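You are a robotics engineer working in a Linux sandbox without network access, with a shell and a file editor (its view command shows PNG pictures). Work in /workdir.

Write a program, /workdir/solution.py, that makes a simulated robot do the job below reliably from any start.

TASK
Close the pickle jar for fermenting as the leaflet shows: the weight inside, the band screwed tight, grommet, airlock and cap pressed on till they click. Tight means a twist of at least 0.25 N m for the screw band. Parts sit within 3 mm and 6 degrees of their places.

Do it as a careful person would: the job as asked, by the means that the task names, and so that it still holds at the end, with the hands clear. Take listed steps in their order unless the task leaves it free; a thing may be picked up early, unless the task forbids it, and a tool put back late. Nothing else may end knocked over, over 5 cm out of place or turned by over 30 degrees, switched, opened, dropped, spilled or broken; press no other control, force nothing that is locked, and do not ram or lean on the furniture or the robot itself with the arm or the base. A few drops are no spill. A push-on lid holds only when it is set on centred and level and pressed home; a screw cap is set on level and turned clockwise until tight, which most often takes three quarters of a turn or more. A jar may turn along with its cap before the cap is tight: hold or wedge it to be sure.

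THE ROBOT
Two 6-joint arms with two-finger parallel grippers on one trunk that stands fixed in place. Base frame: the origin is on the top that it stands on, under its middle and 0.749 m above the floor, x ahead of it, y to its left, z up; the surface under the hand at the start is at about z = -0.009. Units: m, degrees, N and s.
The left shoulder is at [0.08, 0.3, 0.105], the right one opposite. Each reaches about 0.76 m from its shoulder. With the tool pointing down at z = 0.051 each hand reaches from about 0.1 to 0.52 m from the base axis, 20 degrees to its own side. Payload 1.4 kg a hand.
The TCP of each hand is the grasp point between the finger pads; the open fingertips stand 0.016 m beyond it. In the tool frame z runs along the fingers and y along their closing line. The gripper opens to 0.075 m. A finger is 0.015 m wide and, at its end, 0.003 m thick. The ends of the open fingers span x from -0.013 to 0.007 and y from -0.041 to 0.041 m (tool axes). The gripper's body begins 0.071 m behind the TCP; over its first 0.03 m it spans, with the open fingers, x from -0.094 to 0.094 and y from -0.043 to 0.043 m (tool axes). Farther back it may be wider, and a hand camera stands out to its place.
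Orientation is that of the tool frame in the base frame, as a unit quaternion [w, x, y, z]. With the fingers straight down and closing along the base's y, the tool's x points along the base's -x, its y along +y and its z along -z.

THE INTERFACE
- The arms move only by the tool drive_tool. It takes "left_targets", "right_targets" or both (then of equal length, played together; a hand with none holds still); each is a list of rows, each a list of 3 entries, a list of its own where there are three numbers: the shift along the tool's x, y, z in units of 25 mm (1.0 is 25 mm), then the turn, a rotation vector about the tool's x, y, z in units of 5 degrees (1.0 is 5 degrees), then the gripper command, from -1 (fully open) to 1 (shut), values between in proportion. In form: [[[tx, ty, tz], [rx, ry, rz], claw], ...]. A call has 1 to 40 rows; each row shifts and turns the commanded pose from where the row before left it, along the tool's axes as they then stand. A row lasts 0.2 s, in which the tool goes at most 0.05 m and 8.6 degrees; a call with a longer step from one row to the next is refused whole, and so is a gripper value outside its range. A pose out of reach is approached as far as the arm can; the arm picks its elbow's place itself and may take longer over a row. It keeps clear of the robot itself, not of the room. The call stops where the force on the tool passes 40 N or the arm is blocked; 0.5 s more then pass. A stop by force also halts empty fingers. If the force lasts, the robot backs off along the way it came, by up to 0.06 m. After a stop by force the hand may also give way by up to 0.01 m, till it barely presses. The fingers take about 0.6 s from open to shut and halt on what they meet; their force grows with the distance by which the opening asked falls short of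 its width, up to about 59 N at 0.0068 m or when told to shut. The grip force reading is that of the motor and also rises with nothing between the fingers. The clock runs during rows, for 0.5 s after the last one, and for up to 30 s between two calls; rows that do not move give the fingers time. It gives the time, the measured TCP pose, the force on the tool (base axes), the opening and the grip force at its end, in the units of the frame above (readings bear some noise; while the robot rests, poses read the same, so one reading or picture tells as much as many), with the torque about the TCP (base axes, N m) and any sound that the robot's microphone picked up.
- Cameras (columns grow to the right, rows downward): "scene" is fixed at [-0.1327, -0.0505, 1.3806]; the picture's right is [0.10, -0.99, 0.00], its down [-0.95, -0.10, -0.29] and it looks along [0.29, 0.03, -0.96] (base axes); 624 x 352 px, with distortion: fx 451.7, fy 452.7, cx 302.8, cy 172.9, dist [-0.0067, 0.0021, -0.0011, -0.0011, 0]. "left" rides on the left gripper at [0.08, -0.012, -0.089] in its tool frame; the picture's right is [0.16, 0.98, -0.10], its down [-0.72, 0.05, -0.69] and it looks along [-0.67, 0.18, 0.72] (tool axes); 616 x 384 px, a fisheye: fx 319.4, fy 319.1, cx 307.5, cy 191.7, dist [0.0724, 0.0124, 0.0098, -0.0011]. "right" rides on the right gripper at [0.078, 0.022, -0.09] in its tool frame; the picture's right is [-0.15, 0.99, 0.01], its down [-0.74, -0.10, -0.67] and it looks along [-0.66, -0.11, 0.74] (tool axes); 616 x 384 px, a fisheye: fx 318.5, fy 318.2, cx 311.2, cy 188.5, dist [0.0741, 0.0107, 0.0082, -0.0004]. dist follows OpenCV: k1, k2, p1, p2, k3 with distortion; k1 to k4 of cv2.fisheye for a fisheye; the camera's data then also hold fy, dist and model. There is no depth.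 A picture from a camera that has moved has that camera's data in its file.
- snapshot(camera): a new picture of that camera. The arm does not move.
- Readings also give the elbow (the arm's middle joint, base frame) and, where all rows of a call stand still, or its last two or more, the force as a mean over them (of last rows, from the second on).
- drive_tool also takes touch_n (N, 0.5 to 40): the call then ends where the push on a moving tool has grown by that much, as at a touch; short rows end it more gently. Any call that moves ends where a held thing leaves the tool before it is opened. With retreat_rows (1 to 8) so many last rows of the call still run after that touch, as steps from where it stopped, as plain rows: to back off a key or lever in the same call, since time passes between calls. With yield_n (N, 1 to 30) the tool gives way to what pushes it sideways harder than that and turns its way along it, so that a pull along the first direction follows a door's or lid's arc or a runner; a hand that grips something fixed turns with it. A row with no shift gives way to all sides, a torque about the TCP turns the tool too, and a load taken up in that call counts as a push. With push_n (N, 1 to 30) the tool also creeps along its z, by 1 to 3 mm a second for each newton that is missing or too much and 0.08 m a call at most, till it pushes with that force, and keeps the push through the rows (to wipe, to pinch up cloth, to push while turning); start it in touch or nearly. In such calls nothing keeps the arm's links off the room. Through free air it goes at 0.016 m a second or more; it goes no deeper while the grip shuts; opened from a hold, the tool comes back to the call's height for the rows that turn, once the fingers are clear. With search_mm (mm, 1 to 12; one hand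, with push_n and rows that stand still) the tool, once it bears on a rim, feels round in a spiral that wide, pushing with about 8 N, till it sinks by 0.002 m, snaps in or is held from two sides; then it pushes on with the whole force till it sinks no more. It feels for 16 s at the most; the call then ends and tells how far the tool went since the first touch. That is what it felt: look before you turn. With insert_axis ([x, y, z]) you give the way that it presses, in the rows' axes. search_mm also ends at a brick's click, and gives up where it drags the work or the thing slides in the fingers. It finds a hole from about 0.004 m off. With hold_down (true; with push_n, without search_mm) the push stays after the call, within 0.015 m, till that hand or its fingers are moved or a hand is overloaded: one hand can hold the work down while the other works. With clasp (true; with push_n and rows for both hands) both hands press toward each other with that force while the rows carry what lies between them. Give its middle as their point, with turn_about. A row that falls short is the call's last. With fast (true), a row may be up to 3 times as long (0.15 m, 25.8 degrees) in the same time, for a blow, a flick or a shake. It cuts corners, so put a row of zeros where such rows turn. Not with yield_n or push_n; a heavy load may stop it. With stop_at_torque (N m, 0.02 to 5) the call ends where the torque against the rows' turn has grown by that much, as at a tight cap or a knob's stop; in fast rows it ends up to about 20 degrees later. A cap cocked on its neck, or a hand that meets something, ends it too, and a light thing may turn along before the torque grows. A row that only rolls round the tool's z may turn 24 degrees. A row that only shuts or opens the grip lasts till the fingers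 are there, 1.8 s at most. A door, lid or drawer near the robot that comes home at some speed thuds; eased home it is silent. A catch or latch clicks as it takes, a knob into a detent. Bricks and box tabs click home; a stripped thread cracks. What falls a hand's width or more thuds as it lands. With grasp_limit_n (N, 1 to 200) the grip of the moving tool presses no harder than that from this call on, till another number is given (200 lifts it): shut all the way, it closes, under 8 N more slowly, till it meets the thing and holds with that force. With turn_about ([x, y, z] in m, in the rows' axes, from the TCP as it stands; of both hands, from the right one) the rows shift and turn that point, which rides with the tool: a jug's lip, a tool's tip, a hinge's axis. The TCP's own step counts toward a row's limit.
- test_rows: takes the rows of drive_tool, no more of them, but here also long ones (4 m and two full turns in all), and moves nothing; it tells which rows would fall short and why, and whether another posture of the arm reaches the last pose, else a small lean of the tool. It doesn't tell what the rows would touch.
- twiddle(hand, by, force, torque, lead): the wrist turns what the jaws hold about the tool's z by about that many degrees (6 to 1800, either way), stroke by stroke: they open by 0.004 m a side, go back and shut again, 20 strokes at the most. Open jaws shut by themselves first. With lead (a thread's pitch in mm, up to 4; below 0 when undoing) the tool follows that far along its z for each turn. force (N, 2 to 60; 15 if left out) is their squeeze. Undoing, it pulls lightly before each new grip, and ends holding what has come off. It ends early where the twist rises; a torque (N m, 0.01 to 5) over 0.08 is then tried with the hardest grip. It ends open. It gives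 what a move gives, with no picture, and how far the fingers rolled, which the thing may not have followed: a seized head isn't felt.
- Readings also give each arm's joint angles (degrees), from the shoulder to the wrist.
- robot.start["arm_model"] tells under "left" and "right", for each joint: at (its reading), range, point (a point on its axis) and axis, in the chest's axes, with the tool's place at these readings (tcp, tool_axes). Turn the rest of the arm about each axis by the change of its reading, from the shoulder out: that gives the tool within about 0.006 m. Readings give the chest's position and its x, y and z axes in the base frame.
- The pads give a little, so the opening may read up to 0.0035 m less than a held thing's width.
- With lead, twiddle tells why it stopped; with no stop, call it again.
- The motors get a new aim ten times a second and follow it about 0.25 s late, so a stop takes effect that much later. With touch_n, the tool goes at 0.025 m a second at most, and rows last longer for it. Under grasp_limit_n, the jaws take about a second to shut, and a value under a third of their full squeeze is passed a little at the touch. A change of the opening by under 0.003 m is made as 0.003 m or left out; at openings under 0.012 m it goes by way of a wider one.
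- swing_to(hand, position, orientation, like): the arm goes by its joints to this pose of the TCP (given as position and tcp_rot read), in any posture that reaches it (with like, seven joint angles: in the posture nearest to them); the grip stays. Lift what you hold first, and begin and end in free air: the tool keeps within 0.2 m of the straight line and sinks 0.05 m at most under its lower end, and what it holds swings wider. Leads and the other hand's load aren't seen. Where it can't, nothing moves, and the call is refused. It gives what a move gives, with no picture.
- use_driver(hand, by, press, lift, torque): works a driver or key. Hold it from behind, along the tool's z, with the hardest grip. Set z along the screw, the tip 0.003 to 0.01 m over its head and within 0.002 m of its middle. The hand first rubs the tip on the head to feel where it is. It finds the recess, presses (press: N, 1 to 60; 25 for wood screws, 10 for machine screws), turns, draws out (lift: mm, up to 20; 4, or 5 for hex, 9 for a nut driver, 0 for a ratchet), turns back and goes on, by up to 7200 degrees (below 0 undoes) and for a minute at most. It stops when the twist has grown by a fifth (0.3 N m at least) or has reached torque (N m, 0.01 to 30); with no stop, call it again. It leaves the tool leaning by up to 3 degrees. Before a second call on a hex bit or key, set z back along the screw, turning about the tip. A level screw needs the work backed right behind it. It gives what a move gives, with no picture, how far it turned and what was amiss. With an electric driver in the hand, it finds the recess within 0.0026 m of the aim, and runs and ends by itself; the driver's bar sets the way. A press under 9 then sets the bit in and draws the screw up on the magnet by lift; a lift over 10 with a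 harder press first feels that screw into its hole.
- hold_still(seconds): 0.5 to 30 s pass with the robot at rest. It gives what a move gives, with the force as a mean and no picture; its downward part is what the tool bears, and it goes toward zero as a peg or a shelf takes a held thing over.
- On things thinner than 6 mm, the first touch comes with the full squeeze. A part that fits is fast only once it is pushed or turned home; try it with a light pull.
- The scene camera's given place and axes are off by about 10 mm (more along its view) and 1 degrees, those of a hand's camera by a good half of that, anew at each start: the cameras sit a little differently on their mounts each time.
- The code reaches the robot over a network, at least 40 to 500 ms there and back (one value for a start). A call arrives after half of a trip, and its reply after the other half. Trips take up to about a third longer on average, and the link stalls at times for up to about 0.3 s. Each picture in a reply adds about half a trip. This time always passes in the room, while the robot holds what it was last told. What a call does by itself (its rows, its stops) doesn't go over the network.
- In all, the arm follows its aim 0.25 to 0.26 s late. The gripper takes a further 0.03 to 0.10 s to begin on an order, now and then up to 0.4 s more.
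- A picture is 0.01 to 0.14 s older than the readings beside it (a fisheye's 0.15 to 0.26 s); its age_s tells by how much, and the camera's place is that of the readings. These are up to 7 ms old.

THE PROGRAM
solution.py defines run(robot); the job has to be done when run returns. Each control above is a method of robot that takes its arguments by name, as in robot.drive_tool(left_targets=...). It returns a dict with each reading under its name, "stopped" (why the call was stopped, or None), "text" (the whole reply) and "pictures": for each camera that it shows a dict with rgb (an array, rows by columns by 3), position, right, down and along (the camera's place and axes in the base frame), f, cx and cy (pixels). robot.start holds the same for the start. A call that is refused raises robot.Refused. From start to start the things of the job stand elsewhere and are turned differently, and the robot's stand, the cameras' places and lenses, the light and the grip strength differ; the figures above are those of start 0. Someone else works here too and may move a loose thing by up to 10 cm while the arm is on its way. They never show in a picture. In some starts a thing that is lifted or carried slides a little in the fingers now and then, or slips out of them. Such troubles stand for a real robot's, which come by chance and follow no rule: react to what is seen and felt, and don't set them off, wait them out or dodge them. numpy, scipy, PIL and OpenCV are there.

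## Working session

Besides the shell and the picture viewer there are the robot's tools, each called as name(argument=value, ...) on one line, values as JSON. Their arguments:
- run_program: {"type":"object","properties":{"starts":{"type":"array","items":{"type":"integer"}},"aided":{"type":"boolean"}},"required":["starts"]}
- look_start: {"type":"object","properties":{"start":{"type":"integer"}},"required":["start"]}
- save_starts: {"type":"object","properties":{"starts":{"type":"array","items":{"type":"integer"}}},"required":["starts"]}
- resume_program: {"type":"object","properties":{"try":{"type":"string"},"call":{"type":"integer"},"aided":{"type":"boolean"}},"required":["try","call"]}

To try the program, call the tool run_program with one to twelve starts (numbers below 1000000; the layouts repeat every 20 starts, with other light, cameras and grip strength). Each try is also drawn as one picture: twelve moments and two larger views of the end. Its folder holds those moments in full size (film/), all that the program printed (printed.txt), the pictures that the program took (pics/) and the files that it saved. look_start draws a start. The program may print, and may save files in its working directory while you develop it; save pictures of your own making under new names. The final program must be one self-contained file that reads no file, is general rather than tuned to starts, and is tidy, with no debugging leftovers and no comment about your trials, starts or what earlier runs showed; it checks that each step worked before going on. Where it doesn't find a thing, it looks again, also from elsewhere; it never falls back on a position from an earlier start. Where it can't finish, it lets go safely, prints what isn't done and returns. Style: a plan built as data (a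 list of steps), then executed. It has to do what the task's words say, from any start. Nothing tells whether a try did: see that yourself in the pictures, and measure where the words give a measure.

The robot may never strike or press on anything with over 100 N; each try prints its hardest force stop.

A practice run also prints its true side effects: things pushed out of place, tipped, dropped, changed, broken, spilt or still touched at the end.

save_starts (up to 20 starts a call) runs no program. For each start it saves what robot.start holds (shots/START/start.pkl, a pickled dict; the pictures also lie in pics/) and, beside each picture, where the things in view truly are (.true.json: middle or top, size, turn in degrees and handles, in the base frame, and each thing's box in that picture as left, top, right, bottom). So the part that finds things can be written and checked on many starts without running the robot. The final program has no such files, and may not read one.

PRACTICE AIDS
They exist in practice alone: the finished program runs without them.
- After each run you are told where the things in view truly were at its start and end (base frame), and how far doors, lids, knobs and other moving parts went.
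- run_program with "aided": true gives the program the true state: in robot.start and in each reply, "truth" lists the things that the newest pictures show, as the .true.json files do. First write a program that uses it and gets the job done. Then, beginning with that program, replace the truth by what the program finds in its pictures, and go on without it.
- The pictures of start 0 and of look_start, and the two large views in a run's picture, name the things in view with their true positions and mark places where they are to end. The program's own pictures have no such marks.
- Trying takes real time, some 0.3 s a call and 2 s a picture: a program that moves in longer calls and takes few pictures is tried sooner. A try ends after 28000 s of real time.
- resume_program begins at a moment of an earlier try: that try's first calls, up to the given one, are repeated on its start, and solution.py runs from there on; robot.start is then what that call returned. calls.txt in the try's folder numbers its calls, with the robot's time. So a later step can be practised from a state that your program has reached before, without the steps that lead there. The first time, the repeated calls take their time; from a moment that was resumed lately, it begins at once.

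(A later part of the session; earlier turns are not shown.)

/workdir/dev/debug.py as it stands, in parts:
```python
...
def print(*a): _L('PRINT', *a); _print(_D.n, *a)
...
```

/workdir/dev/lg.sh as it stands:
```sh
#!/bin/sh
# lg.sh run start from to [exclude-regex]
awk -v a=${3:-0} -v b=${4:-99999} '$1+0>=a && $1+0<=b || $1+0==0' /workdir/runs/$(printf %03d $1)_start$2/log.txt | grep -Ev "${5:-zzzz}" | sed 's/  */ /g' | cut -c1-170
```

run_program(starts=[44,45,47,50,31,53,56,42,43,34,35,48], aided=true)

```text
start 44: the program ran to its end; ended at 808 s after 457 calls; force stops 0; side effects: pickle cap is still touched; picture: runs/020_start44/film.png
truly, at the start (base frame, m): pickle jar middle [0.153, 0.052, 0.07], turned -140.0 degrees; glass weight middle [0.459, 0.18, 0.005], turned -53.0 degrees; sealing ring middle [0.359, 0.238, -0.003], turned 159.0 degrees; vented lid middle [0.348, -0.089, 0.013], turned -60.0 degrees; airlock float middle [-0.018, -0.113, 0.004], turned 61.0 degrees; screw band middle [0.449, 0.04, 0.018], turned -13.0 degrees; grommet middle [0.266, 0.194, 0.015], turned -57.0 degrees; airlock middle [0.227, -0.15, 0.042], turned -116.0 degrees; airlock cap middle [0.293, -0.198, 0.014], turned -96.0 degrees; pickling leaflet middle [0.358, -0.344, 0.126], turned -126.0 degrees; pickling board middle [0.258, -0.023, 0.009], turned -126.0 degrees
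truly, at the end (base frame, m): pickle jar middle [0.271, -0.001, 0.07], turned -126.0 degrees; glass weight middle [0.271, -0.002, 0.118], turned -92.0 degrees; sealing ring middle [0.272, -0.001, 0.131], turned 53.0 degrees; vented lid middle [0.271, -0.001, 0.134], turned -105.0 degrees; airlock float middle [-0.018, -0.113, 0.004], turned 61.0 degrees; screw band middle [0.271, -0.001, 0.131], turned 138.0 degrees; grommet middle [0.271, -0.001, 0.139], turned -81.0 degrees; airlock middle [0.271, -0.001, 0.163], turned -98.0 degrees; airlock cap middle [0.333, -0.112, 0.046], turned -30.0 degrees; pickling board middle [0.258, -0.023, 0.009], turned -126.0 degrees; pickling leaflet middle [0.358, -0.344, 0.126], turned -126.0 degrees
457 Setback: there is no way to set the airlock cap down.
457 Setback: there is no way to set the airlock cap down.
457 Setback: there is no way to set the airlock cap down.
457 Setback: there is no way to set the airlock cap down.
457 Setback: there is no way to set the airlock cap down.
457 Not done: put the float into the airlock; press the cap on the airlock

start 45: the program ran to its end; ended at 931 s after 547 calls; force stops 0; side effects: none; picture: runs/020_start45/film.png
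truly, at the start (base frame, m): pickle jar middle [0.339, 0.068, 0.072], turned 31.0 degrees; glass weight middle [0.397, 0.242, 0.022], turned 38.0 degrees; sealing ring middle [0.429, 0.14, 0.014], turned -134.0 degrees; vented lid middle [0.208, 0.26, 0.011], turned 62.0 degrees; airlock float middle [0.407, 0.073, 0.025], turned 63.0 degrees; screw band middle [0.209, 0.065, 0.02], turned -166.0 degrees; grommet middle [0.277, -0.1, 0.017], turned 121.0 degrees; airlock middle [0.371, -0.097, 0.044], turned -87.0 degrees; airlock cap middle [0.407, -0.167, 0.016], turned 16.0 degrees; pickling leaflet middle [0.606, -0.124, 0.128], turned -83.0 degrees; pickling board middle [0.314, 0.02, 0.011], turned -87.0 degrees
truly, at the end (base frame, m): pickle jar middle [0.277, 0.004, 0.072], turned 8.0 degrees; glass weight middle [0.277, 0.004, 0.12], turned -15.0 degrees; vented lid middle [0.277, 0.004, 0.135], turned -43.0 degrees; screw band middle [0.277, 0.004, 0.133], turned 0.0 degrees; grommet middle [0.277, 0.004, 0.141], turned 94.0 degrees; airlock middle [0.277, 0.004, 0.165], turned -40.0 degrees; airlock cap middle [0.277, 0.004, 0.191], turned 47.0 degrees; vinegar cruet middle [0.27, -0.75, 0.067], turned -104.0 degrees; cruet stand middle [0.379, -0.761, 0.01], turned -86.0 degrees
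155 Setback: the vented lid slipped out of the fingers.
547 The jar is closed.

start 47: the program ran to its end; ended at 866 s after 513 calls; force stops 0; side effects: none; picture: runs/020_start47/film.png
truly, at the start (base frame, m): pickle jar middle [0.394, 0.193, 0.069], turned -67.0 degrees; glass weight middle [0.137, 0.14, 0.013], turned -36.0 degrees; sealing ring middle [0.318, 0.394, -0.004], turned -134.0 degrees; vented lid middle [0.154, 0.321, 0.012], turned -82.0 degrees; airlock float middle [0.234, -0.104, 0.022], turned -50.0 degrees; screw band middle [0.185, 0.247, 0.017], turned 24.0 degrees; grommet middle [0.321, 0.165, 0.014], turned -147.0 degrees; airlock middle [0.346, 0.004, 0.041], turned -87.0 degrees; airlock cap middle [0.372, -0.123, 0.008], turned -7.0 degrees; pickling board middle [0.289, 0.121, 0.008], turned -87.0 degrees; pickling leaflet middle [0.562, -0.097, 0.125], turned -86.0 degrees; cruet stand middle [0.326, -0.713, 0.007], turned -87.0 degrees
truly, at the end (base frame, m): pickle jar middle [0.239, 0.002, 0.069], turned -117.0 degrees; glass weight middle [0.24, 0.001, 0.117], turned 40.0 degrees; vented lid middle [0.239, 0.002, 0.133], turned 154.0 degrees; airlock float middle [0.238, 0.0, 0.171], turned -43.0 degrees; screw band middle [0.239, 0.002, 0.13], turned 140.0 degrees; grommet middle [0.239, 0.002, 0.138], turned -178.0 degrees; airlock middle [0.239, 0.002, 0.162], turned 1.0 degrees; airlock cap middle [0.239, 0.002, 0.188], turned 110.0 degrees; vinegar cruet middle [0.207, -0.66, 0.064], turned -87.0 degrees; cruet stand middle [0.326, -0.713, 0.007], turned -87.0 degrees; pickling board middle [0.289, 0.122, 0.008], turned -87.0 degrees
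513 The jar is closed.

start 50: the program ran to its end; ended at 1060 s after 620 calls; force stops 0; side effects: none; picture: runs/020_start50/film.png
truly, at the start (base frame, m): pickle jar middle [0.229, 0.039, 0.077], turned -13.0 degrees; glass weight middle [0.195, 0.319, 0.018], turned 12.0 degrees; sealing ring middle [0.167, 0.169, 0.019], turned -63.0 degrees; vented lid middle [0.288, 0.297, 0.019], turned -67.0 degrees; airlock float middle [0.241, -0.154, 0.03], turned -134.0 degrees; screw band middle [0.361, 0.054, 0.025], turned 83.0 degrees; grommet middle [0.179, -0.047, 0.022], turned -86.0 degrees; airlock middle [0.339, -0.053, 0.048], turned -93.0 degrees; airlock cap middle [0.281, -0.202, 0.006], turned -70.0 degrees; pickling leaflet middle [0.549, -0.145, 0.133], turned -87.0 degrees; pickling board middle [0.281, 0.064, 0.016], turned -86.0 degrees
truly, at the end (base frame, m): pickle jar middle [0.229, 0.04, 0.077], turned -19.0 degrees; vented lid middle [0.229, 0.04, 0.14], turned -129.0 degrees; airlock float middle [0.228, 0.039, 0.179], turned -125.0 degrees; screw band middle [0.229, 0.04, 0.138], turned -121.0 degrees; airlock middle [0.229, 0.04, 0.17], turned -128.0 degrees; airlock cap middle [0.229, 0.04, 0.196], turned -46.0 degrees; vinegar cruet middle [0.181, -0.749, 0.072], turned -44.0 degrees; cruet stand middle [0.318, -0.781, 0.015], turned -87.0 degrees
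102 Setback: the sealing ring slipped out of the fingers.
134 Setback: the fingers did not close on the sealing ring.
139 Setback: the sealing ring is not where it was.
620 The jar is closed.

start 31: the program ran to its end; ended at 843 s after 478 calls; force stops 0; side effects: none; picture: runs/020_start31/film.png
truly, at the start (base frame, m): pickle jar middle [0.226, -0.187, 0.067], turned 154.0 degrees; glass weight middle [0.143, 0.023, 0.025], turned 96.0 degrees; sealing ring middle [0.392, 0.309, 0.017], turned -86.0 degrees; vented lid middle [0.374, 0.095, 0.018], turned 106.0 degrees; airlock float middle [0.217, 0.22, 0.028], turned 119.0 degrees; screw band middle [0.379, 0.228, 0.023], turned 97.0 degrees; grommet middle [0.226, -0.03, 0.02], turned 70.0 degrees; airlock middle [0.317, -0.023, 0.047], turned -91.0 degrees; airlock cap middle [0.357, -0.069, 0.019], turned 103.0 degrees; pickling leaflet middle [0.525, -0.111, 0.131], turned -93.0 degrees; pickling board middle [0.268, 0.098, 0.014], turned -91.0 degrees
truly, at the end (base frame, m): pickle jar middle [0.247, 0.1, 0.075], turned 170.0 degrees; vented lid middle [0.247, 0.1, 0.139], turned 3.0 degrees; airlock float middle [0.248, 0.099, 0.177], turned 141.0 degrees; screw band middle [0.247, 0.1, 0.136], turned -144.0 degrees; airlock middle [0.247, 0.1, 0.168], turned -109.0 degrees; airlock cap middle [0.247, 0.1, 0.194], turned 102.0 degrees; vinegar cruet middle [0.034, -0.639, 0.07], turned -48.0 degrees; cruet stand middle [0.204, -0.695, 0.013], turned -112.0 degrees; cruet leaflet middle [0.469, -0.779, 0.131], turned -93.0 degrees
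478 The jar is closed.

start 53: the program ran to its end; ended at 867 s after 558 calls; force stops 0; side effects: none; picture: runs/020_start53/film.png
truly, at the start (base frame, m): pickle jar middle [0.285, 0.157, 0.069], turned -104.0 degrees; glass weight middle [0.2, 0.036, 0.019], turned -171.0 degrees; sealing ring middle [0.368, 0.146, 0.011], turned -179.0 degrees; vented lid middle [0.147, 0.208, 0.012], turned -129.0 degrees; airlock float middle [0.2, -0.115, 0.007], turned 45.0 degrees; screw band middle [0.314, 0.378, 0.017], turned 154.0 degrees; grommet middle [0.38, 0.284, 0.014], turned 178.0 degrees; airlock middle [0.333, 0.045, 0.041], turned -90.0 degrees; airlock cap middle [0.391, -0.01, 0.013], turned 144.0 degrees; pickling board middle [0.282, 0.165, 0.008], turned -90.0 degrees; pickling leaflet middle [0.565, -0.044, 0.125], turned -88.0 degrees; vinegar cruet middle [0.208, -0.631, 0.064], turned -87.0 degrees; cruet stand middle [0.326, -0.684, 0.007], turned -87.0 degrees
truly, at the end (base frame, m): pickle jar middle [0.293, -0.125, 0.054], turned -135.0 degrees; glass weight middle [0.294, -0.124, 0.102], turned 161.0 degrees; sealing ring middle [0.293, -0.125, 0.115], turned 158.0 degrees; vented lid middle [0.122, 0.217, 0.001], turned -98.0 degrees; airlock float middle [0.2, -0.115, 0.007], turned 45.0 degrees; screw band middle [0.38, 0.167, 0.017], turned 113.0 degrees; grommet middle [0.38, 0.284, 0.014], turned 178.0 degrees; airlock middle [0.333, 0.045, 0.041], turned -90.0 degrees; airlock cap middle [0.391, -0.01, 0.013], turned 144.0 degrees; vinegar cruet middle [0.208, -0.631, 0.064], turned -87.0 degrees; cruet stand middle [0.326, -0.684, 0.007], turned -87.0 degrees; pickling board middle [0.282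, 0.165, 0.008], turned -90.0 degrees
168 Setback: the fingers did not close on the vented lid.
273 Setback: there is no good grip on the vented lid.
365 Setback: there is no good grip on the vented lid.
465 Setback: there is no good grip on the vented lid.
557 Setback: there is no good grip on the vented lid.
558 Not done: lay the lid on the ring; screw the band tight; press the grommet into the lid; press the airlock into the grommet; put the float into the airlock; press the cap on the airlock

start 56: the program ran to its end; ended at 834 s after 477 calls; force stops 0; side effects: none; picture: runs/020_start56/film.png
truly, at the start (base frame, m): pickle jar middle [0.388, 0.034, 0.07], turned -152.0 degrees; glass weight middle [0.218, -0.044, 0.019], turned -93.0 degrees; sealing ring middle [0.19, 0.22, 0.012], turned -41.0 degrees; vented lid middle [0.4, 0.151, 0.012], turned 84.0 degrees; airlock float middle [0.278, 0.106, 0.023], turned 92.0 degrees; screw band middle [0.305, 0.305, 0.014], turned -94.0 degrees; grommet middle [0.259, -0.177, 0.015], turned -66.0 degrees; airlock middle [0.408, -0.055, 0.041], turned -79.0 degrees; airlock cap middle [0.431, -0.222, -0.001], turned -17.0 degrees; pickling board middle [0.336, 0.053, 0.009], turned -79.0 degrees; pickling leaflet middle [0.639, -0.077, 0.126], turned -79.0 degrees
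truly, at the end (base frame, m): pickle jar middle [0.263, 0.031, 0.07], turned -171.0 degrees; vented lid middle [0.263, 0.03, 0.133], turned 48.0 degrees; airlock float middle [0.265, 0.03, 0.172], turned 141.0 degrees; screw band middle [0.263, 0.031, 0.131], turned 10.0 degrees; grommet middle [0.263, 0.03, 0.139], turned -35.0 degrees; airlock middle [0.263, 0.03, 0.163], turned -69.0 degrees; airlock cap middle [0.263, 0.03, 0.189], turned 24.0 degrees; vinegar cruet middle [0.373, -0.756, 0.065], turned -43.0 degrees; rack upright middle [0.129, 0.828, 0.065], turned -79.0 degrees; rack upright middle [0.192, 0.84, 0.065], turned -79.0 degrees
477 The jar is closed.

start 42: the program ran to its end; ended at 947 s after 552 calls; force stops 0; side effects: none; picture: runs/020_start42/film.png
truly, at the start (base frame, m): pickle jar middle [0.35, 0.045, 0.072], turned 6.0 degrees; glass weight middle [0.412, 0.244, 0.021], turned 5.0 degrees; sealing ring middle [0.275, 0.289, 0.014], turned 98.0 degrees; vented lid middle [0.394, 0.34, -0.001], turned 57.0 degrees; airlock float middle [0.323, -0.047, 0.025], turned 68.0 degrees; screw band middle [0.512, 0.127, 0.017], turned 115.0 degrees; grommet middle [0.304, -0.195, 0.002], turned -116.0 degrees; airlock middle [0.402, -0.065, 0.043], turned -94.0 degrees; airlock cap middle [0.458, -0.111, 0.016], turned 108.0 degrees; pickling leaflet middle [0.615, -0.16, 0.127], turned -94.0 degrees; pickling board middle [0.36, 0.058, 0.011], turned -94.0 degrees; vinegar cruet middle [0.201, -0.684, 0.067], turned -114.0 degrees
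truly, at the end (base frame, m): pickle jar middle [0.263, 0.025, 0.072], turned -14.0 degrees; vented lid middle [0.263, 0.024, 0.135], turned -45.0 degrees; airlock float middle [0.394, 0.184, 0.02], turned -105.0 degrees; screw band middle [0.263, 0.025, 0.133], turned -93.0 degrees; airlock middle [0.263, 0.024, 0.164], turned -72.0 degrees; airlock cap middle [0.458, -0.111, 0.016], turned 108.0 degrees; vinegar cruet middle [0.201, -0.684, 0.067], turned -114.0 degrees; cruet stand middle [0.292, -0.774, 0.01], turned -94.0 degrees
53 Setback: the glass weight is not where it was.
442 Setback: the airlock float has not dropped into its place.
449 Setback: the airlock float is not where it was.
514 Setback: the hand met something on its way.
520 Setback: the hand met something on its way.
550 Setback: the hand met something on its way.
552 Not done: put the float into the airlock; press the cap on the airlock

start 43: the program ran to its end; ended at 1553 s after 1100 calls; force stops 1, the hardest at 41 N; side effects: pickle cap is still touched; picture: runs/020_start43/film.png
truly, at the start (base frame, m): pickle jar middle [0.212, 0.128, 0.073], turned -126.0 degrees; glass weight middle [0.439, 0.057, 0.022], turned 24.0 degrees; sealing ring middle [0.416, 0.121, 0.015], turned 28.0 degrees; vented lid middle [0.31, -0.096, 0.015], turned -83.0 degrees; airlock float middle [0.409, -0.086, 0.026], turned -55.0 degrees; screw band middle [0.35, 0.158, 0.021], turned -111.0 degrees; grommet middle [0.216, -0.019, 0.018], turned -179.0 degrees; airlock middle [0.347, -0.177, 0.044], turned -95.0 degrees; airlock cap middle [0.29, -0.267, 0.017], turned -90.0 degrees; pickling leaflet middle [0.55, -0.255, 0.128], turned -97.0 degrees; pickling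 board middle [0.309, -0.053, 0.012], turned -95.0 degrees
truly, at the end (base frame, m): pickle jar middle [0.263, 0.08, 0.073], turned -133.0 degrees; glass weight middle [0.263, 0.081, 0.12], turned 3.0 degrees; vented lid middle [0.264, 0.081, 0.136], turned -68.0 degrees; airlock float middle [0.265, 0.082, 0.175], turned -52.0 degrees; screw band middle [0.263, 0.08, 0.133], turned -71.0 degrees; grommet middle [0.264, 0.081, 0.142], turned -178.0 degrees; airlock middle [0.264, 0.081, 0.165], turned -60.0 degrees; airlock cap middle [0.263, 0.082, 0.201], turned -12.0 degrees; pickling board middle [0.309, -0.053, 0.012], turned -96.0 degrees
711 Setback: the airlock cap did not click.
715 Setback: the airlock cap is not where it was.
856 Setback: the airlock cap does not go in.
978 Setback: the airlock cap does not go in.
1100 Setback: the airlock cap does not go in.
ions)
  File "solution.py", line 981, in call
    reply = getattr(self.robot, control)(**arguments)
  File "solution.py", line 1968, in call
    if _D.n > _MAXCALLS: raise KeyboardInterrupt('call budget')
                         ^^^^^^^^^^^^^^^^^^^^^^^^^^^^^^^^^^^^^^
KeyboardInterrupt: call budget

start 34: the program ran to its end; ended at 993 s after 525 calls; force stops 0; side effects: none; picture: runs/020_start34/film.png
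truly, at the start (base frame, m): pickle jar middle [0.28, 0.072, 0.069], turned 22.0 degrees; glass weight middle [0.278, -0.092, 0.019], turned -42.0 degrees; sealing ring middle [0.432, 0.167, 0.011], turned 12.0 degrees; vented lid middle [0.414, 0.084, 0.012], turned -59.0 degrees; airlock float middle [0.266, -0.21, 0.022], turned -90.0 degrees; screw band middle [0.199, 0.041, 0.017], turned -172.0 degrees; grommet middle [0.164, -0.115, 0.014], turned 41.0 degrees; airlock middle [0.348, -0.124, 0.041], turned -174.0 degrees; airlock cap middle [0.419, -0.194, 0.013], turned -157.0 degrees; pickling leaflet middle [0.59, -0.221, 0.125], turned -87.0 degrees; pickling board middle [0.302, -0.002, 0.008], turned -92.0 degrees
truly, at the end (base frame, m): pickle jar middle [0.285, 0.005, 0.069], turned 0.0 degrees; glass weight middle [0.286, 0.006, 0.117], turned -77.0 degrees; vented lid middle [0.285, 0.006, 0.133], turned -97.0 degrees; airlock float middle [0.283, 0.005, 0.171], turned -42.0 degrees; screw band middle [0.285, 0.005, 0.13], turned -27.0 degrees; grommet middle [0.285, 0.006, 0.138], turned 40.0 degrees; airlock middle [0.285, 0.006, 0.162], turned -149.0 degrees; airlock cap middle [0.285, 0.006, 0.188], turned -117.0 degrees; rack upright middle [0.212, 0.76, 0.064], turned -87.0 degrees; rack upright middle [0.276, 0.764, 0.064], turned -87.0 degrees; end cap middle [0.137, 0.757, 0.003], turned -87.0 degrees; rack upright middle [0.209, 0.82, 0.064], turned -87.0 degrees; rack upright middle [0.273, 0.824, 0.064], turned -87.0 degrees
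102 Setback: the sealing ring is not where it was.
525 The jar is closed.

start 35: the program ran to its end; ended at 879 s after 494 calls; force stops 0; side effects: none; picture: runs/020_start35/film.png
truly, at the start (base frame, m): pickle jar middle [0.268, -0.153, 0.07], turned 24.0 degrees; glass weight middle [0.268, 0.187, 0.019], turned 37.0 degrees; sealing ring middle [0.409, 0.017, 0.012], turned -36.0 degrees; vented lid middle [0.383, 0.253, -0.003], turned -25.0 degrees; airlock float middle [0.21, -0.032, 0.023], turned -149.0 degrees; screw band middle [0.422, 0.099, 0.018], turned 69.0 degrees; grommet middle [0.359, -0.094, 0.015], turned 12.0 degrees; airlock middle [0.366, -0.18, 0.041], turned -98.0 degrees; airlock cap middle [0.3, -0.313, -0.001], turned -1.0 degrees; pickling leaflet middle [0.584, -0.229, 0.126], turned -95.0 degrees; pickling board middle [0.334, -0.054, 0.009], turned -98.0 degrees
truly, at the end (base frame, m): pickle jar middle [0.271, 0.025, 0.07], turned 42.0 degrees; glass weight middle [0.272, 0.023, 0.117], turned 6.0 degrees; vented lid middle [0.271, 0.025, 0.133], turned -19.0 degrees; airlock float middle [0.272, 0.025, 0.172], turned -146.0 degrees; screw band middle [0.271, 0.025, 0.131], turned -163.0 degrees; grommet middle [0.271, 0.025, 0.139], turned 0.0 degrees; airlock middle [0.271, 0.025, 0.162], turned -66.0 degrees; airlock cap middle [0.271, 0.025, 0.189], turned 152.0 degrees; vinegar cruet middle [0.097, -0.749, 0.065], turned -64.0 degrees
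153 Setback: the fingers did not close on the vented lid.
156 Setback: the vented lid is not where it was.
494 The jar is closed.

start 48: the program ran to its end; ended at 905 s after 474 calls; force stops 0; side effects: none; picture: runs/020_start48/film.png
truly, at the start (base frame, m): pickle jar middle [0.3, -0.174, 0.07], turned -52.0 degrees; glass weight middle [0.466, 0.162, 0.02], turned -67.0 degrees; sealing ring middle [0.358, 0.24, 0.012], turned 13.0 degrees; vented lid middle [0.411, 0.002, 0.013], turned -54.0 degrees; airlock float middle [0.304, -0.085, 0.023], turned -92.0 degrees; screw band middle [0.262, 0.01, 0.018], turned 33.0 degrees; grommet middle [0.28, 0.064, 0.015], turned -178.0 degrees; airlock middle [0.418, -0.059, 0.042], turned -59.0 degrees; airlock cap middle [0.42, -0.111, 0.014], turned 171.0 degrees; pickling board middle [0.347, 0.05, 0.009], turned -80.0 degrees; pickling leaflet middle [0.638, -0.091, 0.126], turned -81.0 degrees; vinegar cruet middle [0.342, -0.693, 0.065], turned -30.0 degrees
truly, at the end (base frame, m): pickle jar middle [0.269, 0.147, 0.07], turned -28.0 degrees; vented lid middle [0.269, 0.147, 0.134], turned -38.0 degrees; airlock float middle [0.269, 0.148, 0.172], turned -70.0 degrees; screw band middle [0.269, 0.147, 0.131], turned -164.0 degrees; airlock middle [0.269, 0.147, 0.163], turned -50.0 degrees; airlock cap middle [0.269, 0.147, 0.19], turned -175.0 degrees; vinegar cruet middle [0.342, -0.693, 0.065], turned -30.0 degrees
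474 The jar is closed.
```

```bash
cd /workdir/dev && grep -n "===" ../runs/020_start43/log.txt; ./lg.sh 20 43 400 730 '^ *[0-9]+ +[lr] n[0-9]|blend|lower \(|watch|twist' | cut -c1-170 | head -120
```

```text
1:   0 === look over the table t=0.0
25:  27 === stand the jar where both hands reach it t=60.4
170:  48 === lay the weight into the jar t=120.4
241:  86 === lay the sealing ring on the rim t=174.1
328: 132 === lay the lid on the ring t=242.6
398: 170 === screw the band tight t=297.0
560: 288 === press the grommet into the lid t=523.7
723: 410 === press the airlock into the grommet t=679.6
786: 451 === put the float into the airlock t=734.9
862: 493 === press the cap on the airlock t=801.0
 0 === look over the table t=0.0
 406 ! drive_tool {'heard': 'snap'}
 406 LOWERED -3.5 T(0 0 1) t0
 406 let_go
 410 === press the airlock into the grommet t=679.6
 410 present
 410 take
 410 grip left cost 4.6 q(-59 30 -16 12 -0 -0) pitch 24
 410 grip right cost 2.9 q(24 92 -107 40 3 -1) pitch 20
 412 note airlock True s0.47 (340 -180 45) t0.3 T(347 -177 44) t0
 412 weigh 15.2 -> (340.0 -180.0 15.3)
 412 grip right cost 3.6 q(23 92 -107 39 3 -2) pitch 20
 422 sight check_hold ['r'] r16 s0.41 d(0.7 -0.0 0.6) ax(-0.1 0.1) sd(1.7 0.5 1.6)
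 422 hold airlock (0.1 -0.3 0.2) ax(-19.6 0.2)
 424 sight check_hold ['r'] r16 s0.58 d(-0.3 -0.5 0.3) ax(-1.4 -2.4) sd(1.1 1.5 1.6)
 424 hold airlock (0.3 -0.3 0.2) ax(-19.0 0.2)
 424 sight sight_seat ['r'] r31 s0.45 d(0.8 -0.9 -1.0) ax(-0.2 0.2) sd(0.5 0.7 1.5)
 424 SEAT airlock own mid(5.4 11.7 41.9) t2.8 T(5 11 41) t2
 428 sight check_hold ['r'] r16 s0.50 d(-0.1 -0.5 0.7) ax(0.3 0.5) sd(1.0 1.5 1.6)
 428 hold airlock (0.2 -0.5 -0.0) ax(-19.1 0.1)
 428 sight sight_seat ['r'] r31 s0.40 d(0.7 -0.8 -0.1) ax(-0.2 0.2) sd(0.5 0.8 1.4)
 428 SEAT airlock own mid(-0.7 0.0 20.6) t0.6 T(-1 0 21) t1
 428 PRESENTED airlock r p19 me(-0.7 -0.0 20.6) T(-1 0 21) t1
 440 LOWERED -0.2 T(0 -1 1) t0
 448 ! drive_tool {'heard': 'snap'}
 448 LOWERED -4.0 T(0 -1 1) t1
 448 let_go
 451 === put the float into the airlock t=734.9
 451 present
 451 take
 451 grip left cost 4.0 q(-48 44 -44 24 -1 3) pitch 22
 451 grip right cost 4.1 q(32 76 -94 49 1 -0) pitch 26
 454 note airlock float True s0.65 (406 -91 25) t0.7 T(409 -86 26) t0
 454 weigh 11.2 -> (405.0 -89.8 10.9)
 454 grip left cost 4.6 q(-48 42 -40 21 -2 3) pitch 22
 462 sight check_hold ['l'] r10 s0.50 d(-0.3 0.7 1.7) ax(-0.3 0.8) sd(2.2 2.0 2.1)
 462 hold airlock float (-0.8 0.5 -0.6) ax(-21.1 -0.0)
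 464 sight check_hold ['l'] r10 s0.59 d(-2.2 2.2 2.4) ax(-0.5 0.5) sd(2.3 1.8 2.1)
 464 hold airlock float (-0.7 0.9 -1.0) ax(-20.5 -0.1)
 464 sight sight_seat ['l'] r31 s0.46 d(-0.2 -3.3 0.1) ax(-0.4 -0.0) sd(0.8 0.6 1.4)
 464 SEAT airlock float own mid(1.3 2.1 60.3) t0.8 T(-1 3 62) t0
 469 sight check_hold ['l'] r10 s0.63 d(-2.3 1.9 2.2) ax(-0.1 0.3) sd(2.3 1.8 2.2)
 469 hold airlock float (-0.6 1.0 -1.3) ax(-20.2 -0.1)
 469 sight sight_seat ['l'] r31 s0.44 d(0.2 0.5 0.6) ax(-0.3 -0.1) sd(0.8 0.6 1.4)
 469 SEAT airlock float own mid(0.1 0.5 42.8) t0.3 T(-2 2 45) t1
 470 sight sight_gap ['r'] r31 s0.44 d(-0.1 6.4 1.3) ax(-0.1 0.1) sd(1.6 2.3 1.6)
 470 sight sight_gap ['r'] r10 s0.55 d(-2.1 1.6 0.9) ax(-0.2 0.3) sd(4.7 6.7 3.2)
 470 SEAT airlock float side mid(-1.8 2.6 44.3) t0.3 T(-2 2 45) t1
 473 sight check_hold ['l'] r10 s0.64 d(-2.3 1.6 1.9) ax(-0.1 0.3) sd(2.3 1.7 2.2)
 473 hold airlock float (-0.6 0.8 -1.4) ax(-20.0 -0.1)
 473 sight sight_seat ['l'] r31 s0.47 d(-2.0 1.5 0.3) ax(-0.4 -0.0) sd(0.8 0.6 1.4)
 473 SEAT airlock float own mid(2.4 -1.5 43.0) t0.3 T(0 -1 44) t1
 474 sight sight_gap ['r'] r31 s0.43 d(-2.4 7.3 1.2) ax(-0.1 0.1) sd(1.7 2.3 1.6)
 474 sight sight_gap ['r'] r10 s0.59 d(-0.0 1.0 0.7) ax(-0.0 0.2) sd(4.7 6.7 3.3)
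 474 SEAT airlock float side mid(0.3 1.0 44.1) t0.3 T(0 -1 44) t1
 474 PRESENTED airlock float l p21 me(0.2 0.1 44.5) T(0 -1 44) t1
 486 LOWERED -2.8 T(0 -1 20) t2
 486 let_go
 489 inspect
 491 sight views_of_top ['l'] r31 s0.46 d(-1.8 0.5 0.9) ax(-0.4 -0.2) sd(1.1 0.8 1.3)
 491 like 0.25
 491 like 0.19
 493 sight views_of_top ['r'] r31 s0.46 d(1.0 10.1 -1.8) ax(-0.0 0.1) sd(1.5 2.0 1.5)
 493 like 0.16
 493 like 0.15
 493 INSPECT airlock float True me(-0.0 -0.5 20.2) t0.3 T(1 -1 -0) t0
 493 === press the cap on the airlock t=801.0
 493 present
 493 take
 493 grip left cost 6.0 q(-68 28 -22 30 -1 -2) pitch 34
 493 grip right cost 3.8 q(12 109 -128 42 -8 22) pitch 22
 496 note airlock cap True s0.72 (282 -271 17) t1.1 T(290 -267 17) t0
 496 weigh 11.2 -> (282.0 -271.4 11.2)
 496 grip right cost 5.0 q(10 109 -128 43 -6 21) pitch 22
 503 LOWERED 1.1 
 503 weigh 12.3 -> (281.2 -271.1 12.3)
 510 sight check_hold ['r'] r19 s0.63 d(0.3 -0.4 -1.2) ax(-1.1 0.3) sd(1.5 0.6 1.4)
 510 hold airlock cap (0.4 -0.2 -0.3) ax(-20.5 0.2)
 512 sight check_hold ['r'] r19 s0.63 d(0.4 0.8 -1.0) ax(-1.7 -2.7) sd(1.0 1.3 1.4)
 512 hold airlock cap (0.5 -0.0 0.1) ax(-20.3 0.2)
 512 sight sight_seat ['r'] r31 s0.52 d(-4.0 5.6 -0.6) ax(-0.4 -0.5) sd(0.6 0.8 1.3)
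 512 SEAT airlock cap own mid(3.1 -5.5 34.9) t3.2 T(3 -6 34) t2
 518 sight check_hold ['r'] r19 s0.65 d(0.6 0.8 -0.5) ax(-0.5 -1.0) sd(0.9 1.3 1.5)
 518 hold airlock cap (0.4 -0.1 0.1) ax(-20.2 0.3)
 518 sight sight_seat ['r'] r31 s0.50 d(-0.2 -0.8 -0.2) ax(-0.3 -0.4) sd(0.5 0.8 1.3)
 518 SEAT airlock cap own mid(1.8 4.2 19.3) t1.1 T(2 4 19) t0
 523 sight check_hold ['r'] r19 s0.64 d(0.5 0.5 -0.4) ax(-0.5 -0.9) sd(0.9 1.3 1.5)
 523 hold airlock cap (0.3 -0.2 0.1) ax(-20.2 0.3)
 523 sight sight_seat ['r'] r31 s0.49 d(0.5 -0.5 -0.4) ax(-0.3 -0.4) sd(0.5 0.8 1.3)
 523 SEAT airlock cap own mid(1.6 3.9 19.1) t1.0 T(2 4 19) t0
 528 sight check_hold ['r'] r19 s0.65 d(0.2 0.4 -0.6) ax(-0.3 -0.7) sd(0.9 1.3 1.5)
 528 hold airlock cap (0.3 -0.2 0.3) ax(-20.2 0.3)
 528 sight sight_seat ['r'] r31 s0.47 d(-0.2 -0.6 -0.3) ax(-0.3 -0.4) sd(0.5 0.8 1.3)
 528 SEAT airlock cap own mid(1.6 3.4 17.8) t0.7 T(1 3 18) t0
 528 PRESENTED airlock cap r p21 me(1.4 3.0 17.7) T(1 3 18) t0
 540 LOWERED 0.7 T(-3 -5 5) t26
 558 LOWERED -17.5 T(-6 -13 -1) t55
 569 LOWERED -3.4 T(-4 -6 5) t70 JT5
 580 LOWERED -2.6 T(-6 -10 5) t70 JT2
 592 LOWERED -1.8 T(-3 -7 7) t71 JT4
 603 LOWERED -1.8 T(-4 -8 6) t70 JT3
 616 LOWERED -3.3 T(-3 -8 4) t71 JT4
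 627 LOWERED -1.2 T(-3 -9 7) t70 JT3
 639 LOWERED -1.0 T(-2 -8 7) t69 JT4
 652 LOWERED -2.1 T(-3 -9 6) t70 JT2
 662 LOWERED -1.6 T(-3 -9 6) t69 JT3
 675 LOWERED -17.9 T(-8 -16 -7) t75
 676 let_go
 677 ! drive_tool {'heard': 'thud'}
 679 push_home
 705 ! drive_tool {'stopped': 'stopped in row 3 (right hand): the force on the tool passed its limit at 41 N (the readings are from after the stop); the commanded pose is
 705 LOWERED 3.3 
 711 PRINT Setback: the airlock cap did not click.
 711 recover
 711 present
 711 take
 711 grip left cost 2.6 q(-48 90 -75 4 0 -4) pitch 18
 711 grip right cost 3.6 q(63 65 -44 5 3 0) pitch 22
 715 note airlock cap False s0.22 (241 90 174) t29.4 T(201 -59 17) t180
 715 PRINT Setback: the airlock cap is not where it was.
```

```bash
cd /workdir/dev && ./lg.sh 20 43 510 560 'sight |blend|grip |hold ' | cut -c1-170; echo; ./lg.sh 20 43 288 410 '^ *[0-9]+ +[lr] n[0-9]|sight |blend|lower \(|grip |hold |watch|twist' | cut -c1-150
```

```text
 0 === look over the table t=0.0
 511 r n21 (256 67 242) e(-0.7 0.2 0.7) F(-2 -4 -4) Mz-0.02 w38.2 me(-0.8 -0.1 34.7) t3.1 T(3 -6 34) t2
 512 SEAT airlock cap own mid(3.1 -5.5 34.9) t3.2 T(3 -6 34) t2
 513 r n4 (253 73 231) e(-0.3 0.4 -0.3) F(-1 -2 -2) Mz0.04 w38.2 me(-0.2 0.4 22.7) t1.2 T(0 0 23) t0
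 513 watch left False q(45 114 -78 -1 0 0) d0.32
 514 r n3 (256 79 227) e(2.4 6.3 2.1) F(-2 -4 -3) Mz0.02 w38.2 me(2.6 6.8 18.7) t1.4 T(3 6 19) t0
 515 r n3 (254 75 223) e(2.3 6.9 -0.7) F(-0 -2 -2) Mz-0.02 w38.2 me(0.5 1.7 14.6) t0.1 T(1 2 15) t1
 516 r n3 (254 75 225) e(3.3 8.1 -0.1) F(-1 -3 -4) Mz0.00 w38.2 me(1.2 1.7 17.0) t0.6 T(2 2 17) t1
 517 r n3 (255 76 227) e(4.5 10.8 2.1) F(-1 -1 -2) Mz0.00 w38.2 me(1.5 3.4 19.1) t1.0 T(2 4 19) t0
 518 SEAT airlock cap own mid(1.8 4.2 19.3) t1.1 T(2 4 19) t0
 519 r n3 (256 76 226) e(5.6 11.9 1.7) F(-0 1 -1) Mz-0.01 w38.2 me(2.7 4.4 17.5) t1.0 T(2 5 18) t0
 520 r n3 (254 75 225) e(4.4 11.3 1.0) F(3 5 3) Mz0.03 w38.2 me(0.7 2.8 17.0) t0.5 T(1 3 17) t1
 521 r n3 (255 75 225) e(4.9 11.4 0.4) F(-0 -1 -3) Mz0.01 w38.2 me(1.7 2.6 16.8) t0.5 T(1 3 17) t1
 522 r n3 (255 75 227) e(5.6 12.3 1.9) F(-2 -3 -4) Mz-0.02 w38.2 me(2.0 3.4 18.7) t1.0 T(2 4 19) t0
 523 SEAT airlock cap own mid(1.6 3.9 19.1) t1.0 T(2 4 19) t0
 524 r n3 (255 75 226) e(6.1 12.9 2.3) F(1 2 0) Mz0.01 w38.2 me(2.0 3.4 18.2) t0.8 T(2 4 18) t0
 525 r n3 (253 72 226) e(5.1 10.7 2.8) F(-1 -1 -2) Mz-0.01 w38.2 me(0.2 0.1 18.1) t0.4 T(0 0 19) t1
 526 r n3 (254 74 226) e(5.2 11.5 3.1) F(-3 -6 -6) Mz0.04 w38.2 me(1.1 2.7 17.9) t0.7 T(1 3 19) t0
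 527 r n3 (254 74 226) e(5.2 11.5 3.2) F(-1 -2 -2) Mz0.02 w38.2 me(1.4 2.7 17.7) t0.7 T(1 3 18) t0
 528 SEAT airlock cap own mid(1.6 3.4 17.8) t0.7 T(1 3 18) t0
 528 PRESENTED airlock cap r p21 me(1.4 3.0 17.7) T(1 3 18) t0
 529 r n3 (248 61 217) e(3.5 6.6 0.6) F(3 6 5) Mz0.04 w38.2 me(-5.2 -11.6 8.9) t2.5 T(-6 -12 9) t3
 530 r n3 (253 71 221) e(7.2 13.0 2.9) F(-3 -6 -6) Mz-0.02 w38.2 me(0.1 -0.7 12.3) t0.7 T(0 0 13) t1
 531 r n3 (248 63 218) e(4.7 9.0 0.9) F(-1 -2 -3) Mz-0.03 w38.2 me(-5.1 -9.4 9.4) t2.2 T(-5 -9 10) t0
 532 r n3 (252 68 219) e(4.3 7.2 -0.2) F(-1 -2 -3) Mz0.02 w38.2 me(-1.5 -3.8 10.3) t1.3 T(-2 -4 11) t1
 532 lower (5, 0.001)
 533 r n3 (250 66 216) e(1.2 2.6 -0.2) F(3 5 6) Mz0.02 w38.2 me(-3.5 -5.8 8.2) t1.2 T(-3 -6 8) t2
 534 r n3 (251 68 216) e(1.6 2.3 1.4) F(-2 -3 -1) Mz0.02 w38.2 me(-1.9 -4.2 7.7) t1.7 T(-3 -5 9) t1
 535 r n3 (251 68 215) e(-0.1 1.2 2.5) F(2 3 9) Mz0.00 w38.2 me(-2.7 -3.8 7.1) t1.5 T(-2 -5 8) t2
 536 r n3 (250 67 213) e(1.8 4.4 2.7) F(2 3 8) Mz-0.01 w38.2 me(-3.0 -4.7 4.3) t1.5 T(-3 -5 6) t15
 537 r n3 (250 67 212) e(1.1 3.4 3.7) F(1 1 7) Mz0.02 w38.2 me(-3.2 -4.7 3.7) t1.6 T(-3 -5 6) t17
 538 r n3 (250 68 211) e(0.7 2.7 4.5) F(-2 -3 4) Mz-0.01 w38.2 me(-3.1 -4.4 2.7) t1.6 T(-3 -5 5) t21
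 539 r n3 (250 68 210) e(-2.1 -2.0 4.6) F(-1 -2 9) Mz0.00 w38.2 me(-3.0 -4.5 1.6) t1.7 T(-3 -5 4) t26
 540 r n3 (251 67 209) e(0.4 1.0 6.7) F(0 1 15) Mz-0.03 w38.2 me(-2.4 -5.3 0.6) t1.1 T(-3 -5 5) t26
 540 LOWERED 0.7 T(-3 -5 5) t26
 541 r n2 (250 67 209) e(-0.1 1.4 7.0) F(-1 -4 10) Mz-0.01 w38.0 me(-2.9 -4.9 0.9) t1.0 T(-3 -5 4) t26
 541 lower (30, 0.016)
 542 r n3 (251 66 210) e(1.0 1.3 2.5) F(0 1 7) Mz0.00 w38.0 me(-1.9 -5.6 2.1) t0.9 T(-3 -5 4) t26
 543 r n3 (251 66 210) e(2.0 4.2 4.7) F(1 3 11) Mz-0.02 w38.0 me(-2.4 -5.7 1.5) t0.5 T(-3 -6 4) t26
 544 r n3 (251 66 209) e(3.7 7.3 7.0) F(-1 -2 8) Mz-0.02 w38.0 me(-2.5 -5.9 1.0) t0.5 T(-3 -6 4) t27
 545 r n3 (251 66 209) e(2.5 4.1 7.7) F(-0 -0 15) Mz-0.01 w38.0 me(-2.0 -5.8 0.6) t0.4 T(-3 -6 5) t27
 546 r n3 (251 66 209) e(5.3 10.2 10.9) F(-1 -3 12) Mz0.01 w38.0 me(-2.6 -6.1 0.3) t0.5 T(-3 -6 4) t27
 547 r n3 (250 66 208) e(3.6 7.3 11.8) F(-2 -4 15) Mz0.01 w38.0 me(-2.8 -6.1 -0.2) t0.1 T(-3 -6 5) t27
 548 r n3 (250 65 208) e(4.9 9.6 13.9) F(-1 -2 19) Mz-0.03 w38.0 me(-2.9 -6.3 -0.7) t0.1 T(-3 -6 5) t28
 549 r n3 (248 65 206) e(4.7 12.8 14.7) F(-0 -1 21) Mz0.03 w38.0 me(-5.0 -7.0 -2.6) t0.1 T(-3 -6 5) t28
 550 r n3 (248 64 205) e(5.4 13.4 16.2) F(-1 -3 22) Mz0.04 w38.0 me(-5.1 -7.9 -3.3) t0.1 T(-3 -7 5) t29
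 551 r n3 (248 64 204) e(6.1 14.6 16.9) F(-1 -3 22) Mz0.01 w38.0 me(-5.0 -7.7 -4.7) t0.5 T(-3 -7 4) t29
 552 r n3 (248 63 202) e(6.0 14.1 17.0) F(-1 -3 23) Mz0.00 w38.0 me(-5.2 -8.4 -6.6) t0.4 T(-4 -7 4) t30
 553 r n3 (248 63 200) e(6.5 14.7 17.5) F(-2 -4 24) Mz-0.03 w38.0 me(-5.3 -9.0 -8.2) t0.3 T(-4 -8 4) t32
 554 r n3 (247 63 199) e(6.1 14.8 18.8) F(-1 -2 29) Mz0.02 w38.0 me(-5.8 -9.1 -9.1) t0.1 T(-4 -9 4) t33
 555 r n3 (247 61 198) e(8.2 18.2 20.0) F(-2 -4 28) Mz-0.05 w38.0 me(-6.3 -10.8 -10.4) t0.6 T(-5 -9 3) t35
 556 r n3 (247 60 196) e(7.2 16.0 19.7) F(-1 -3 30) Mz-0.05 w38.0 me(-6.6 -11.7 -12.5) t0.7 T(-5 -10 3) t39
 557 r n3 (247 59 194) e(8.4 16.7 20.2) F(-2 -5 27) Mz0.01 w38.2 me(-6.6 -13.2 -14.1) t1.0 T(-6 -11 2) t44
 558 r n3 (246 58 191) e(6.4 12.9 18.2) F(-2 -4 27) Mz-0.01 w38.2 me(-7.1 -14.1 -17.6) t1.5 T(-6 -13 -1) t55
 558 LOWERED -17.5 T(-6 -13 -1) t55
 559 r n5 (247 59 195) e(-3.8 -6.0 3.2) F(-4 -7 6) Mz-0.02 w38.0 me(-6.7 -12.9 -13.6) t2.8 T(-7 -14 -4) t69
 560 r n5 (256 78 222) e(3.9 8.4 2.0) F(-3 -6 -6) Mz0.01 w38.0 me(3.2 6.1 13.4) t0.5 T(-1 -2 23) t72 JT7
 ~~~~~~~~~~^^^^^^^^^^^^^^^^^^^^^^^^^^^^^^^^^
 File "solution.py", line 1997, in g
 try: r = f(*a, **k)
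 ~^^^^^^^^^
 File "solution.py", line 1105, in drive
 reply = self.link.call('drive_tool', **{f'{self.side}_targets': rows}, **options)
 File "solution.py", line 981, in call
 reply = getattr(self.robot, control)(**arguments)
 File "solution.py", line 1968, in call
 if _D.n > _MAXCALLS: raise KeyboardInterrupt('call budget')
 ^^^^^^^^^^^^^^^^^^^^^^^^^^^^^^^^^^^^^^
KeyboardInterrupt: call budget


 0 === look over the table t=0.0
 288 like 0.79
 288 INSPECT screw band True me(0.3 0.5 0.8) t0.3 T(0 0 0) t0 y-66/-128
 288 === press the grommet into the lid t=523.7
 288 present
 288 take
 291 note grommet True s0.53 (208 -21 18) t1.8 T(216 -19 18) t0
 291 weigh 11.2 -> (208.1 -21.0 11.2)
 300 LOWERED -1.0 
 300 weigh 10.2 -> (208.7 -20.3 10.2)
 308 SEAT grommet own mid(1.6 -5.5 34.1) t0.3 T(2 -4 33) t0
 312 SEAT grommet own mid(-0.1 0.7 12.8) t0.4 T(1 2 15) t0
 312 PRESENTED grommet r p20 me(-0.6 -0.1 13.9) T(1 2 15) t0
 319 LOWERED 5.0 T(0 2 5) t0
 327 LOWERED 4.7 T(0 2 5) t0
 335 LOWERED 4.6 T(0 1 5) t0
 344 LOWERED 4.5 T(0 3 5) t1
 351 LOWERED 5.0 T(0 2 5) t0
 360 LOWERED 3.8 T(2 4 5) t1
 370 LOWERED 4.1 T(1 4 5) t2
 377 LOWERED 4.0 T(1 3 5) t1
 387 LOWERED 4.0 T(2 4 5) t1
 399 LOWERED -1.0 T(0 0 1) t1
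 406 ! drive_tool {'heard': 'snap'}
 406 LOWERED -3.5 T(0 0 1) t0
 406 let_go
 410 === press the airlock into the grommet t=679.6
 410 present
 410 take
 ~~~~~~~~~~^^^^^^^^^^^^^^^^^^^^^^^^^^^^^^^^^
 File "solution.py", line 1997, in g
 try: r = f(*a, **k)
 ~^^^^^^^^^
 File "solution.py", line 1105, in drive
 reply = self.link.call('drive_tool', **{f'{self.side}_targets': rows}, **options)
 File "solution.py", line 981, in call
 reply = getattr(self.robot, control)(**arguments)
 File "solution.py", line 1968, in call
 if _D.n > _MAXCALLS: raise KeyboardInterrupt('call budget')
 ^^^^^^^^^^^^^^^^^^^^^^^^^^^^^^^^^^^^^^
KeyboardInterrupt: call budget
```

```bash
cd /workdir/dev && cat > q.py <<'EOF'
import pickle,sys,numpy as np
run,st,a,b,side=sys.argv[1:6]
R=pickle.load(open(f'../runs/{int(run):03d}_start{st}/rec.pkl','rb'))
for i in range(int(a),int(b)+1):
    n,kw,r=R[i]
    if n=='snapshot' or f'{side}_targets' not in kw: continue
    rows=kw[f'{side}_targets']
    print(i,r['time_s'],len(rows),'sum',(np.sum([x[0] for x in rows],0)*25).round(1),(np.sum([x[1] for x in rows],0)*5).round(1),r[f'{side}_joint angles'],r[f'{side}_position'])
EOF
python q.py 20 43 505 535 right; python q.py 20 43 306 319 right
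```

```text
505 822.0 3 sum [ 1.8 -1.4 -0.6] [ 0.1 -0.1  0.2] [10.4, -19.5, 0.0, 141.7, 33.9, 96.3, 21.3] [0.2882, -0.2608, 0.0374]
506 823.2 3 sum [ 0.5 -0.6 -0.3] [ 0.  -0.1 -0.1] [10.3, -19.8, 0.0, 141.8, 33.9, 96.3, 21.3] [0.2873, -0.2613, 0.0372]
507 825.0 2 sum [0. 0. 0.] [0. 0. 0.] [10.3, -19.9, 0.0, 141.9, 33.9, 96.3, 21.2] [0.2871, -0.2613, 0.0374]
508 826.6 5 sum [ -5.7   0.8 -12.7] [-0.  -0.   0.1] [10.1, -21.0, 0.0, 139.6, 37.2, 96.3, 21.2] [0.2874, -0.262, 0.0499]
509 828.0 4 sum [ -6.8   0.9 -14.4] [ 0. -0. -0.] [10.1, -21.8, 0.0, 136.5, 41.1, 96.3, 21.2] [0.2876, -0.262, 0.0654]
511 833.0 21 sum [-194.3  365.   -90.4] [-33.2  -0.1 -69.5] [61.5, 28.9, 0.0, 39.0, 83.5, 86.5, -2.2] [0.2568, 0.0809, 0.2519]
513 834.9 4 sum [ 1.4  5.6 11.9] [-0.5  2.2 -0.6] [62.3, 31.3, 0.0, 37.7, 84.3, 86.3, -2.4] [0.2536, 0.0876, 0.24]
514 836.1 3 sum [ 2.3 -0.2  5.8] [-0.1  1.   0.1] [62.3, 33.0, 0.0, 36.0, 84.2, 86.2, -2.4] [0.2564, 0.094, 0.2362]
515 837.3 3 sum [ 5.6 -0.4 -0.9] [0.  1.1 0.1] [62.3, 32.4, 0.0, 37.8, 84.3, 86.3, -2.4] [0.2544, 0.0895, 0.2317]
516 838.5 3 sum [ 0.5 -0.2 -2.3] [-0.1  0.  -0.1] [62.2, 32.3, 0.0, 37.4, 84.4, 86.3, -2.4] [0.2551, 0.0893, 0.2342]
517 839.7 3 sum [ 1.4  0.3 -0.6] [-0.2  0.4  0. ] [62.2, 32.4, 0.0, 36.8, 84.3, 86.0, -2.6] [0.2554, 0.0907, 0.2364]
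519 841.4 3 sum [ 1.2 -0.3  0.7] [0.1 0.3 0.1] [62.1, 32.7, 0.0, 36.7, 84.4, 86.0, -2.6] [0.2564, 0.091, 0.2348]
520 842.5 3 sum [ 0.9  0.4 -0.5] [0.  0.1 0. ] [62.2, 32.3, 0.0, 37.4, 84.4, 86.0, -2.6] [0.2544, 0.0896, 0.2342]
521 843.7 3 sum [-0.  -0.5 -0.4] [ 0.  -0.1  0.2] [62.1, 32.3, 0.0, 37.4, 84.4, 86.0, -2.6] [0.2554, 0.0894, 0.234]
522 844.9 3 sum [ 0.1  0.3 -0.6] [ 0. -0.  0.] [62.1, 32.4, 0.0, 37.0, 84.4, 86.0, -2.6] [0.2557, 0.09, 0.236]
524 846.6 3 sum [ 1.2 -0.   0.5] [-0.   0.3  0.1] [62.1, 32.4, 0.0, 37.0, 84.4, 86.0, -2.6] [0.2558, 0.0898, 0.2354]
525 847.8 3 sum [1.4 0.2 0.1] [-0.   0.3  0.2] [62.1, 31.7, 0.0, 38.2, 84.4, 86.1, -2.3] [0.2541, 0.0866, 0.2352]
526 849.0 3 sum [-1.5  0.   1.2] [-0.1 -0.1 -0.1] [62.1, 32.2, 0.0, 37.4, 84.4, 86.1, -2.3] [0.2549, 0.0891, 0.2351]
527 850.2 3 sum [-0.1 -0.2  0.3] [-0.   0.  -0.1] [62.1, 32.2, 0.0, 37.4, 84.4, 86.1, -2.3] [0.2552, 0.0891, 0.2349]
529 851.9 3 sum [11.6  0.3  2.8] [-0.1  2.3  0. ] [62.0, 30.1, 0.0, 42.6, 84.6, 86.1, -2.3] [0.249, 0.0757, 0.2251]
530 853.0 3 sum [-4.4  0.4 -0. ] [-0.  -0.7 -0.2] [62.0, 32.1, 0.0, 38.7, 84.6, 86.1, -2.6] [0.2541, 0.086, 0.2291]
531 854.2 3 sum [ 5.   0.6 -0.5] [0.  0.6 0.1] [62.2, 30.5, 0.0, 41.9, 84.7, 86.1, -2.6] [0.249, 0.0779, 0.2257]
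532 855.4 3 sum [-8.3 -0.6  0.7] [ 0.1 -1.8  0. ] [62.1, 31.5, 0.0, 40.2, 84.5, 86.1, -2.6] [0.2525, 0.0831, 0.2269]
533 856.6 3 sum [-1.8  0.1  3.2] [ 0. -1.  0.] [62.2, 29.7, 0.0, 43.7, 82.5, 86.1, -2.5] [0.2504, 0.0812, 0.2248]
534 857.8 3 sum [-1.3 -0.5  2.9] [-0.   0.4  0. ] [62.1, 31.6, 0.0, 40.6, 84.4, 86.1, -2.6] [0.2521, 0.0829, 0.2242]
535 859.0 3 sum [-0.9 -0.1  2.1] [ 0.  -0.4 -0. ] [62.3, 30.9, 0.0, 41.9, 83.4, 86.2, -2.6] [0.2512, 0.0833, 0.2237]
307 556.8 18 sum [-144.7   -3.7  -72.7] [-0.4  0.5 -2. ] [62.0, 26.4, 0.0, 54.6, 74.3, 86.5, -2.9] [0.2552, 0.0837, 0.2023]
309 558.3 3 sum [ 0.7  1.5 11.7] [-0.1  0.  -0.2] [62.5, 26.8, 0.0, 56.6, 72.5, 86.6, -2.7] [0.2528, 0.0883, 0.1914]
310 560.0 3 sum [ 2.4 -0.1  5.5] [-0.  0.  0.] [62.5, 26.3, 0.0, 59.5, 70.3, 86.5, -2.7] [0.2534, 0.0886, 0.1818]
311 561.3 3 sum [-1.5  0.4 -1.5] [ 0.1 -0.4  0.2] [62.6, 26.2, 0.0, 59.2, 70.2, 86.7, -2.3] [0.2533, 0.0898, 0.1841]
313 562.9 3 sum [ 1.6 -0.6  5. ] [-0.1  0.4  0.1] [62.5, 26.2, 0.0, 60.2, 69.3, 86.7, -2.4] [0.2541, 0.0903, 0.1804]
314 564.1 3 sum [ 0.6 -0.1  0.9] [-0.   0.3  0. ] [62.5, 26.7, 0.0, 59.5, 69.9, 86.5, -2.4] [0.2542, 0.0908, 0.1797]
315 565.2 3 sum [ 0.7 -0.1  0.2] [ 0.1 -0.  -0. ] [62.5, 26.5, 0.0, 60.3, 69.6, 86.5, -2.4] [0.2536, 0.0894, 0.1776]
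316 566.4 3 sum [-1.1 -0.1 -0.8] [ 0.  -0.3  0. ] [62.5, 26.5, 0.0, 60.1, 69.6, 86.5, -2.4] [0.2535, 0.0904, 0.1784]
317 567.6 3 sum [ 0.9 -0.5  1.9] [-0.  -0.1  0. ] [62.4, 26.5, 0.0, 60.4, 69.5, 86.5, -2.4] [0.254, 0.0894, 0.1769]
318 568.8 3 sum [0.4 0.1 2. ] [-0.  0.  0.] [62.5, 26.5, 0.0, 60.8, 69.2, 86.5, -2.3] [0.2533, 0.0898, 0.1757]
319 570.0 3 sum [3.9 0.1 1.2] [-0.   0.7  0. ] [62.6, 25.3, 0.0, 62.7, 67.6, 86.5, -2.3] [0.2529, 0.0894, 0.1752]
```

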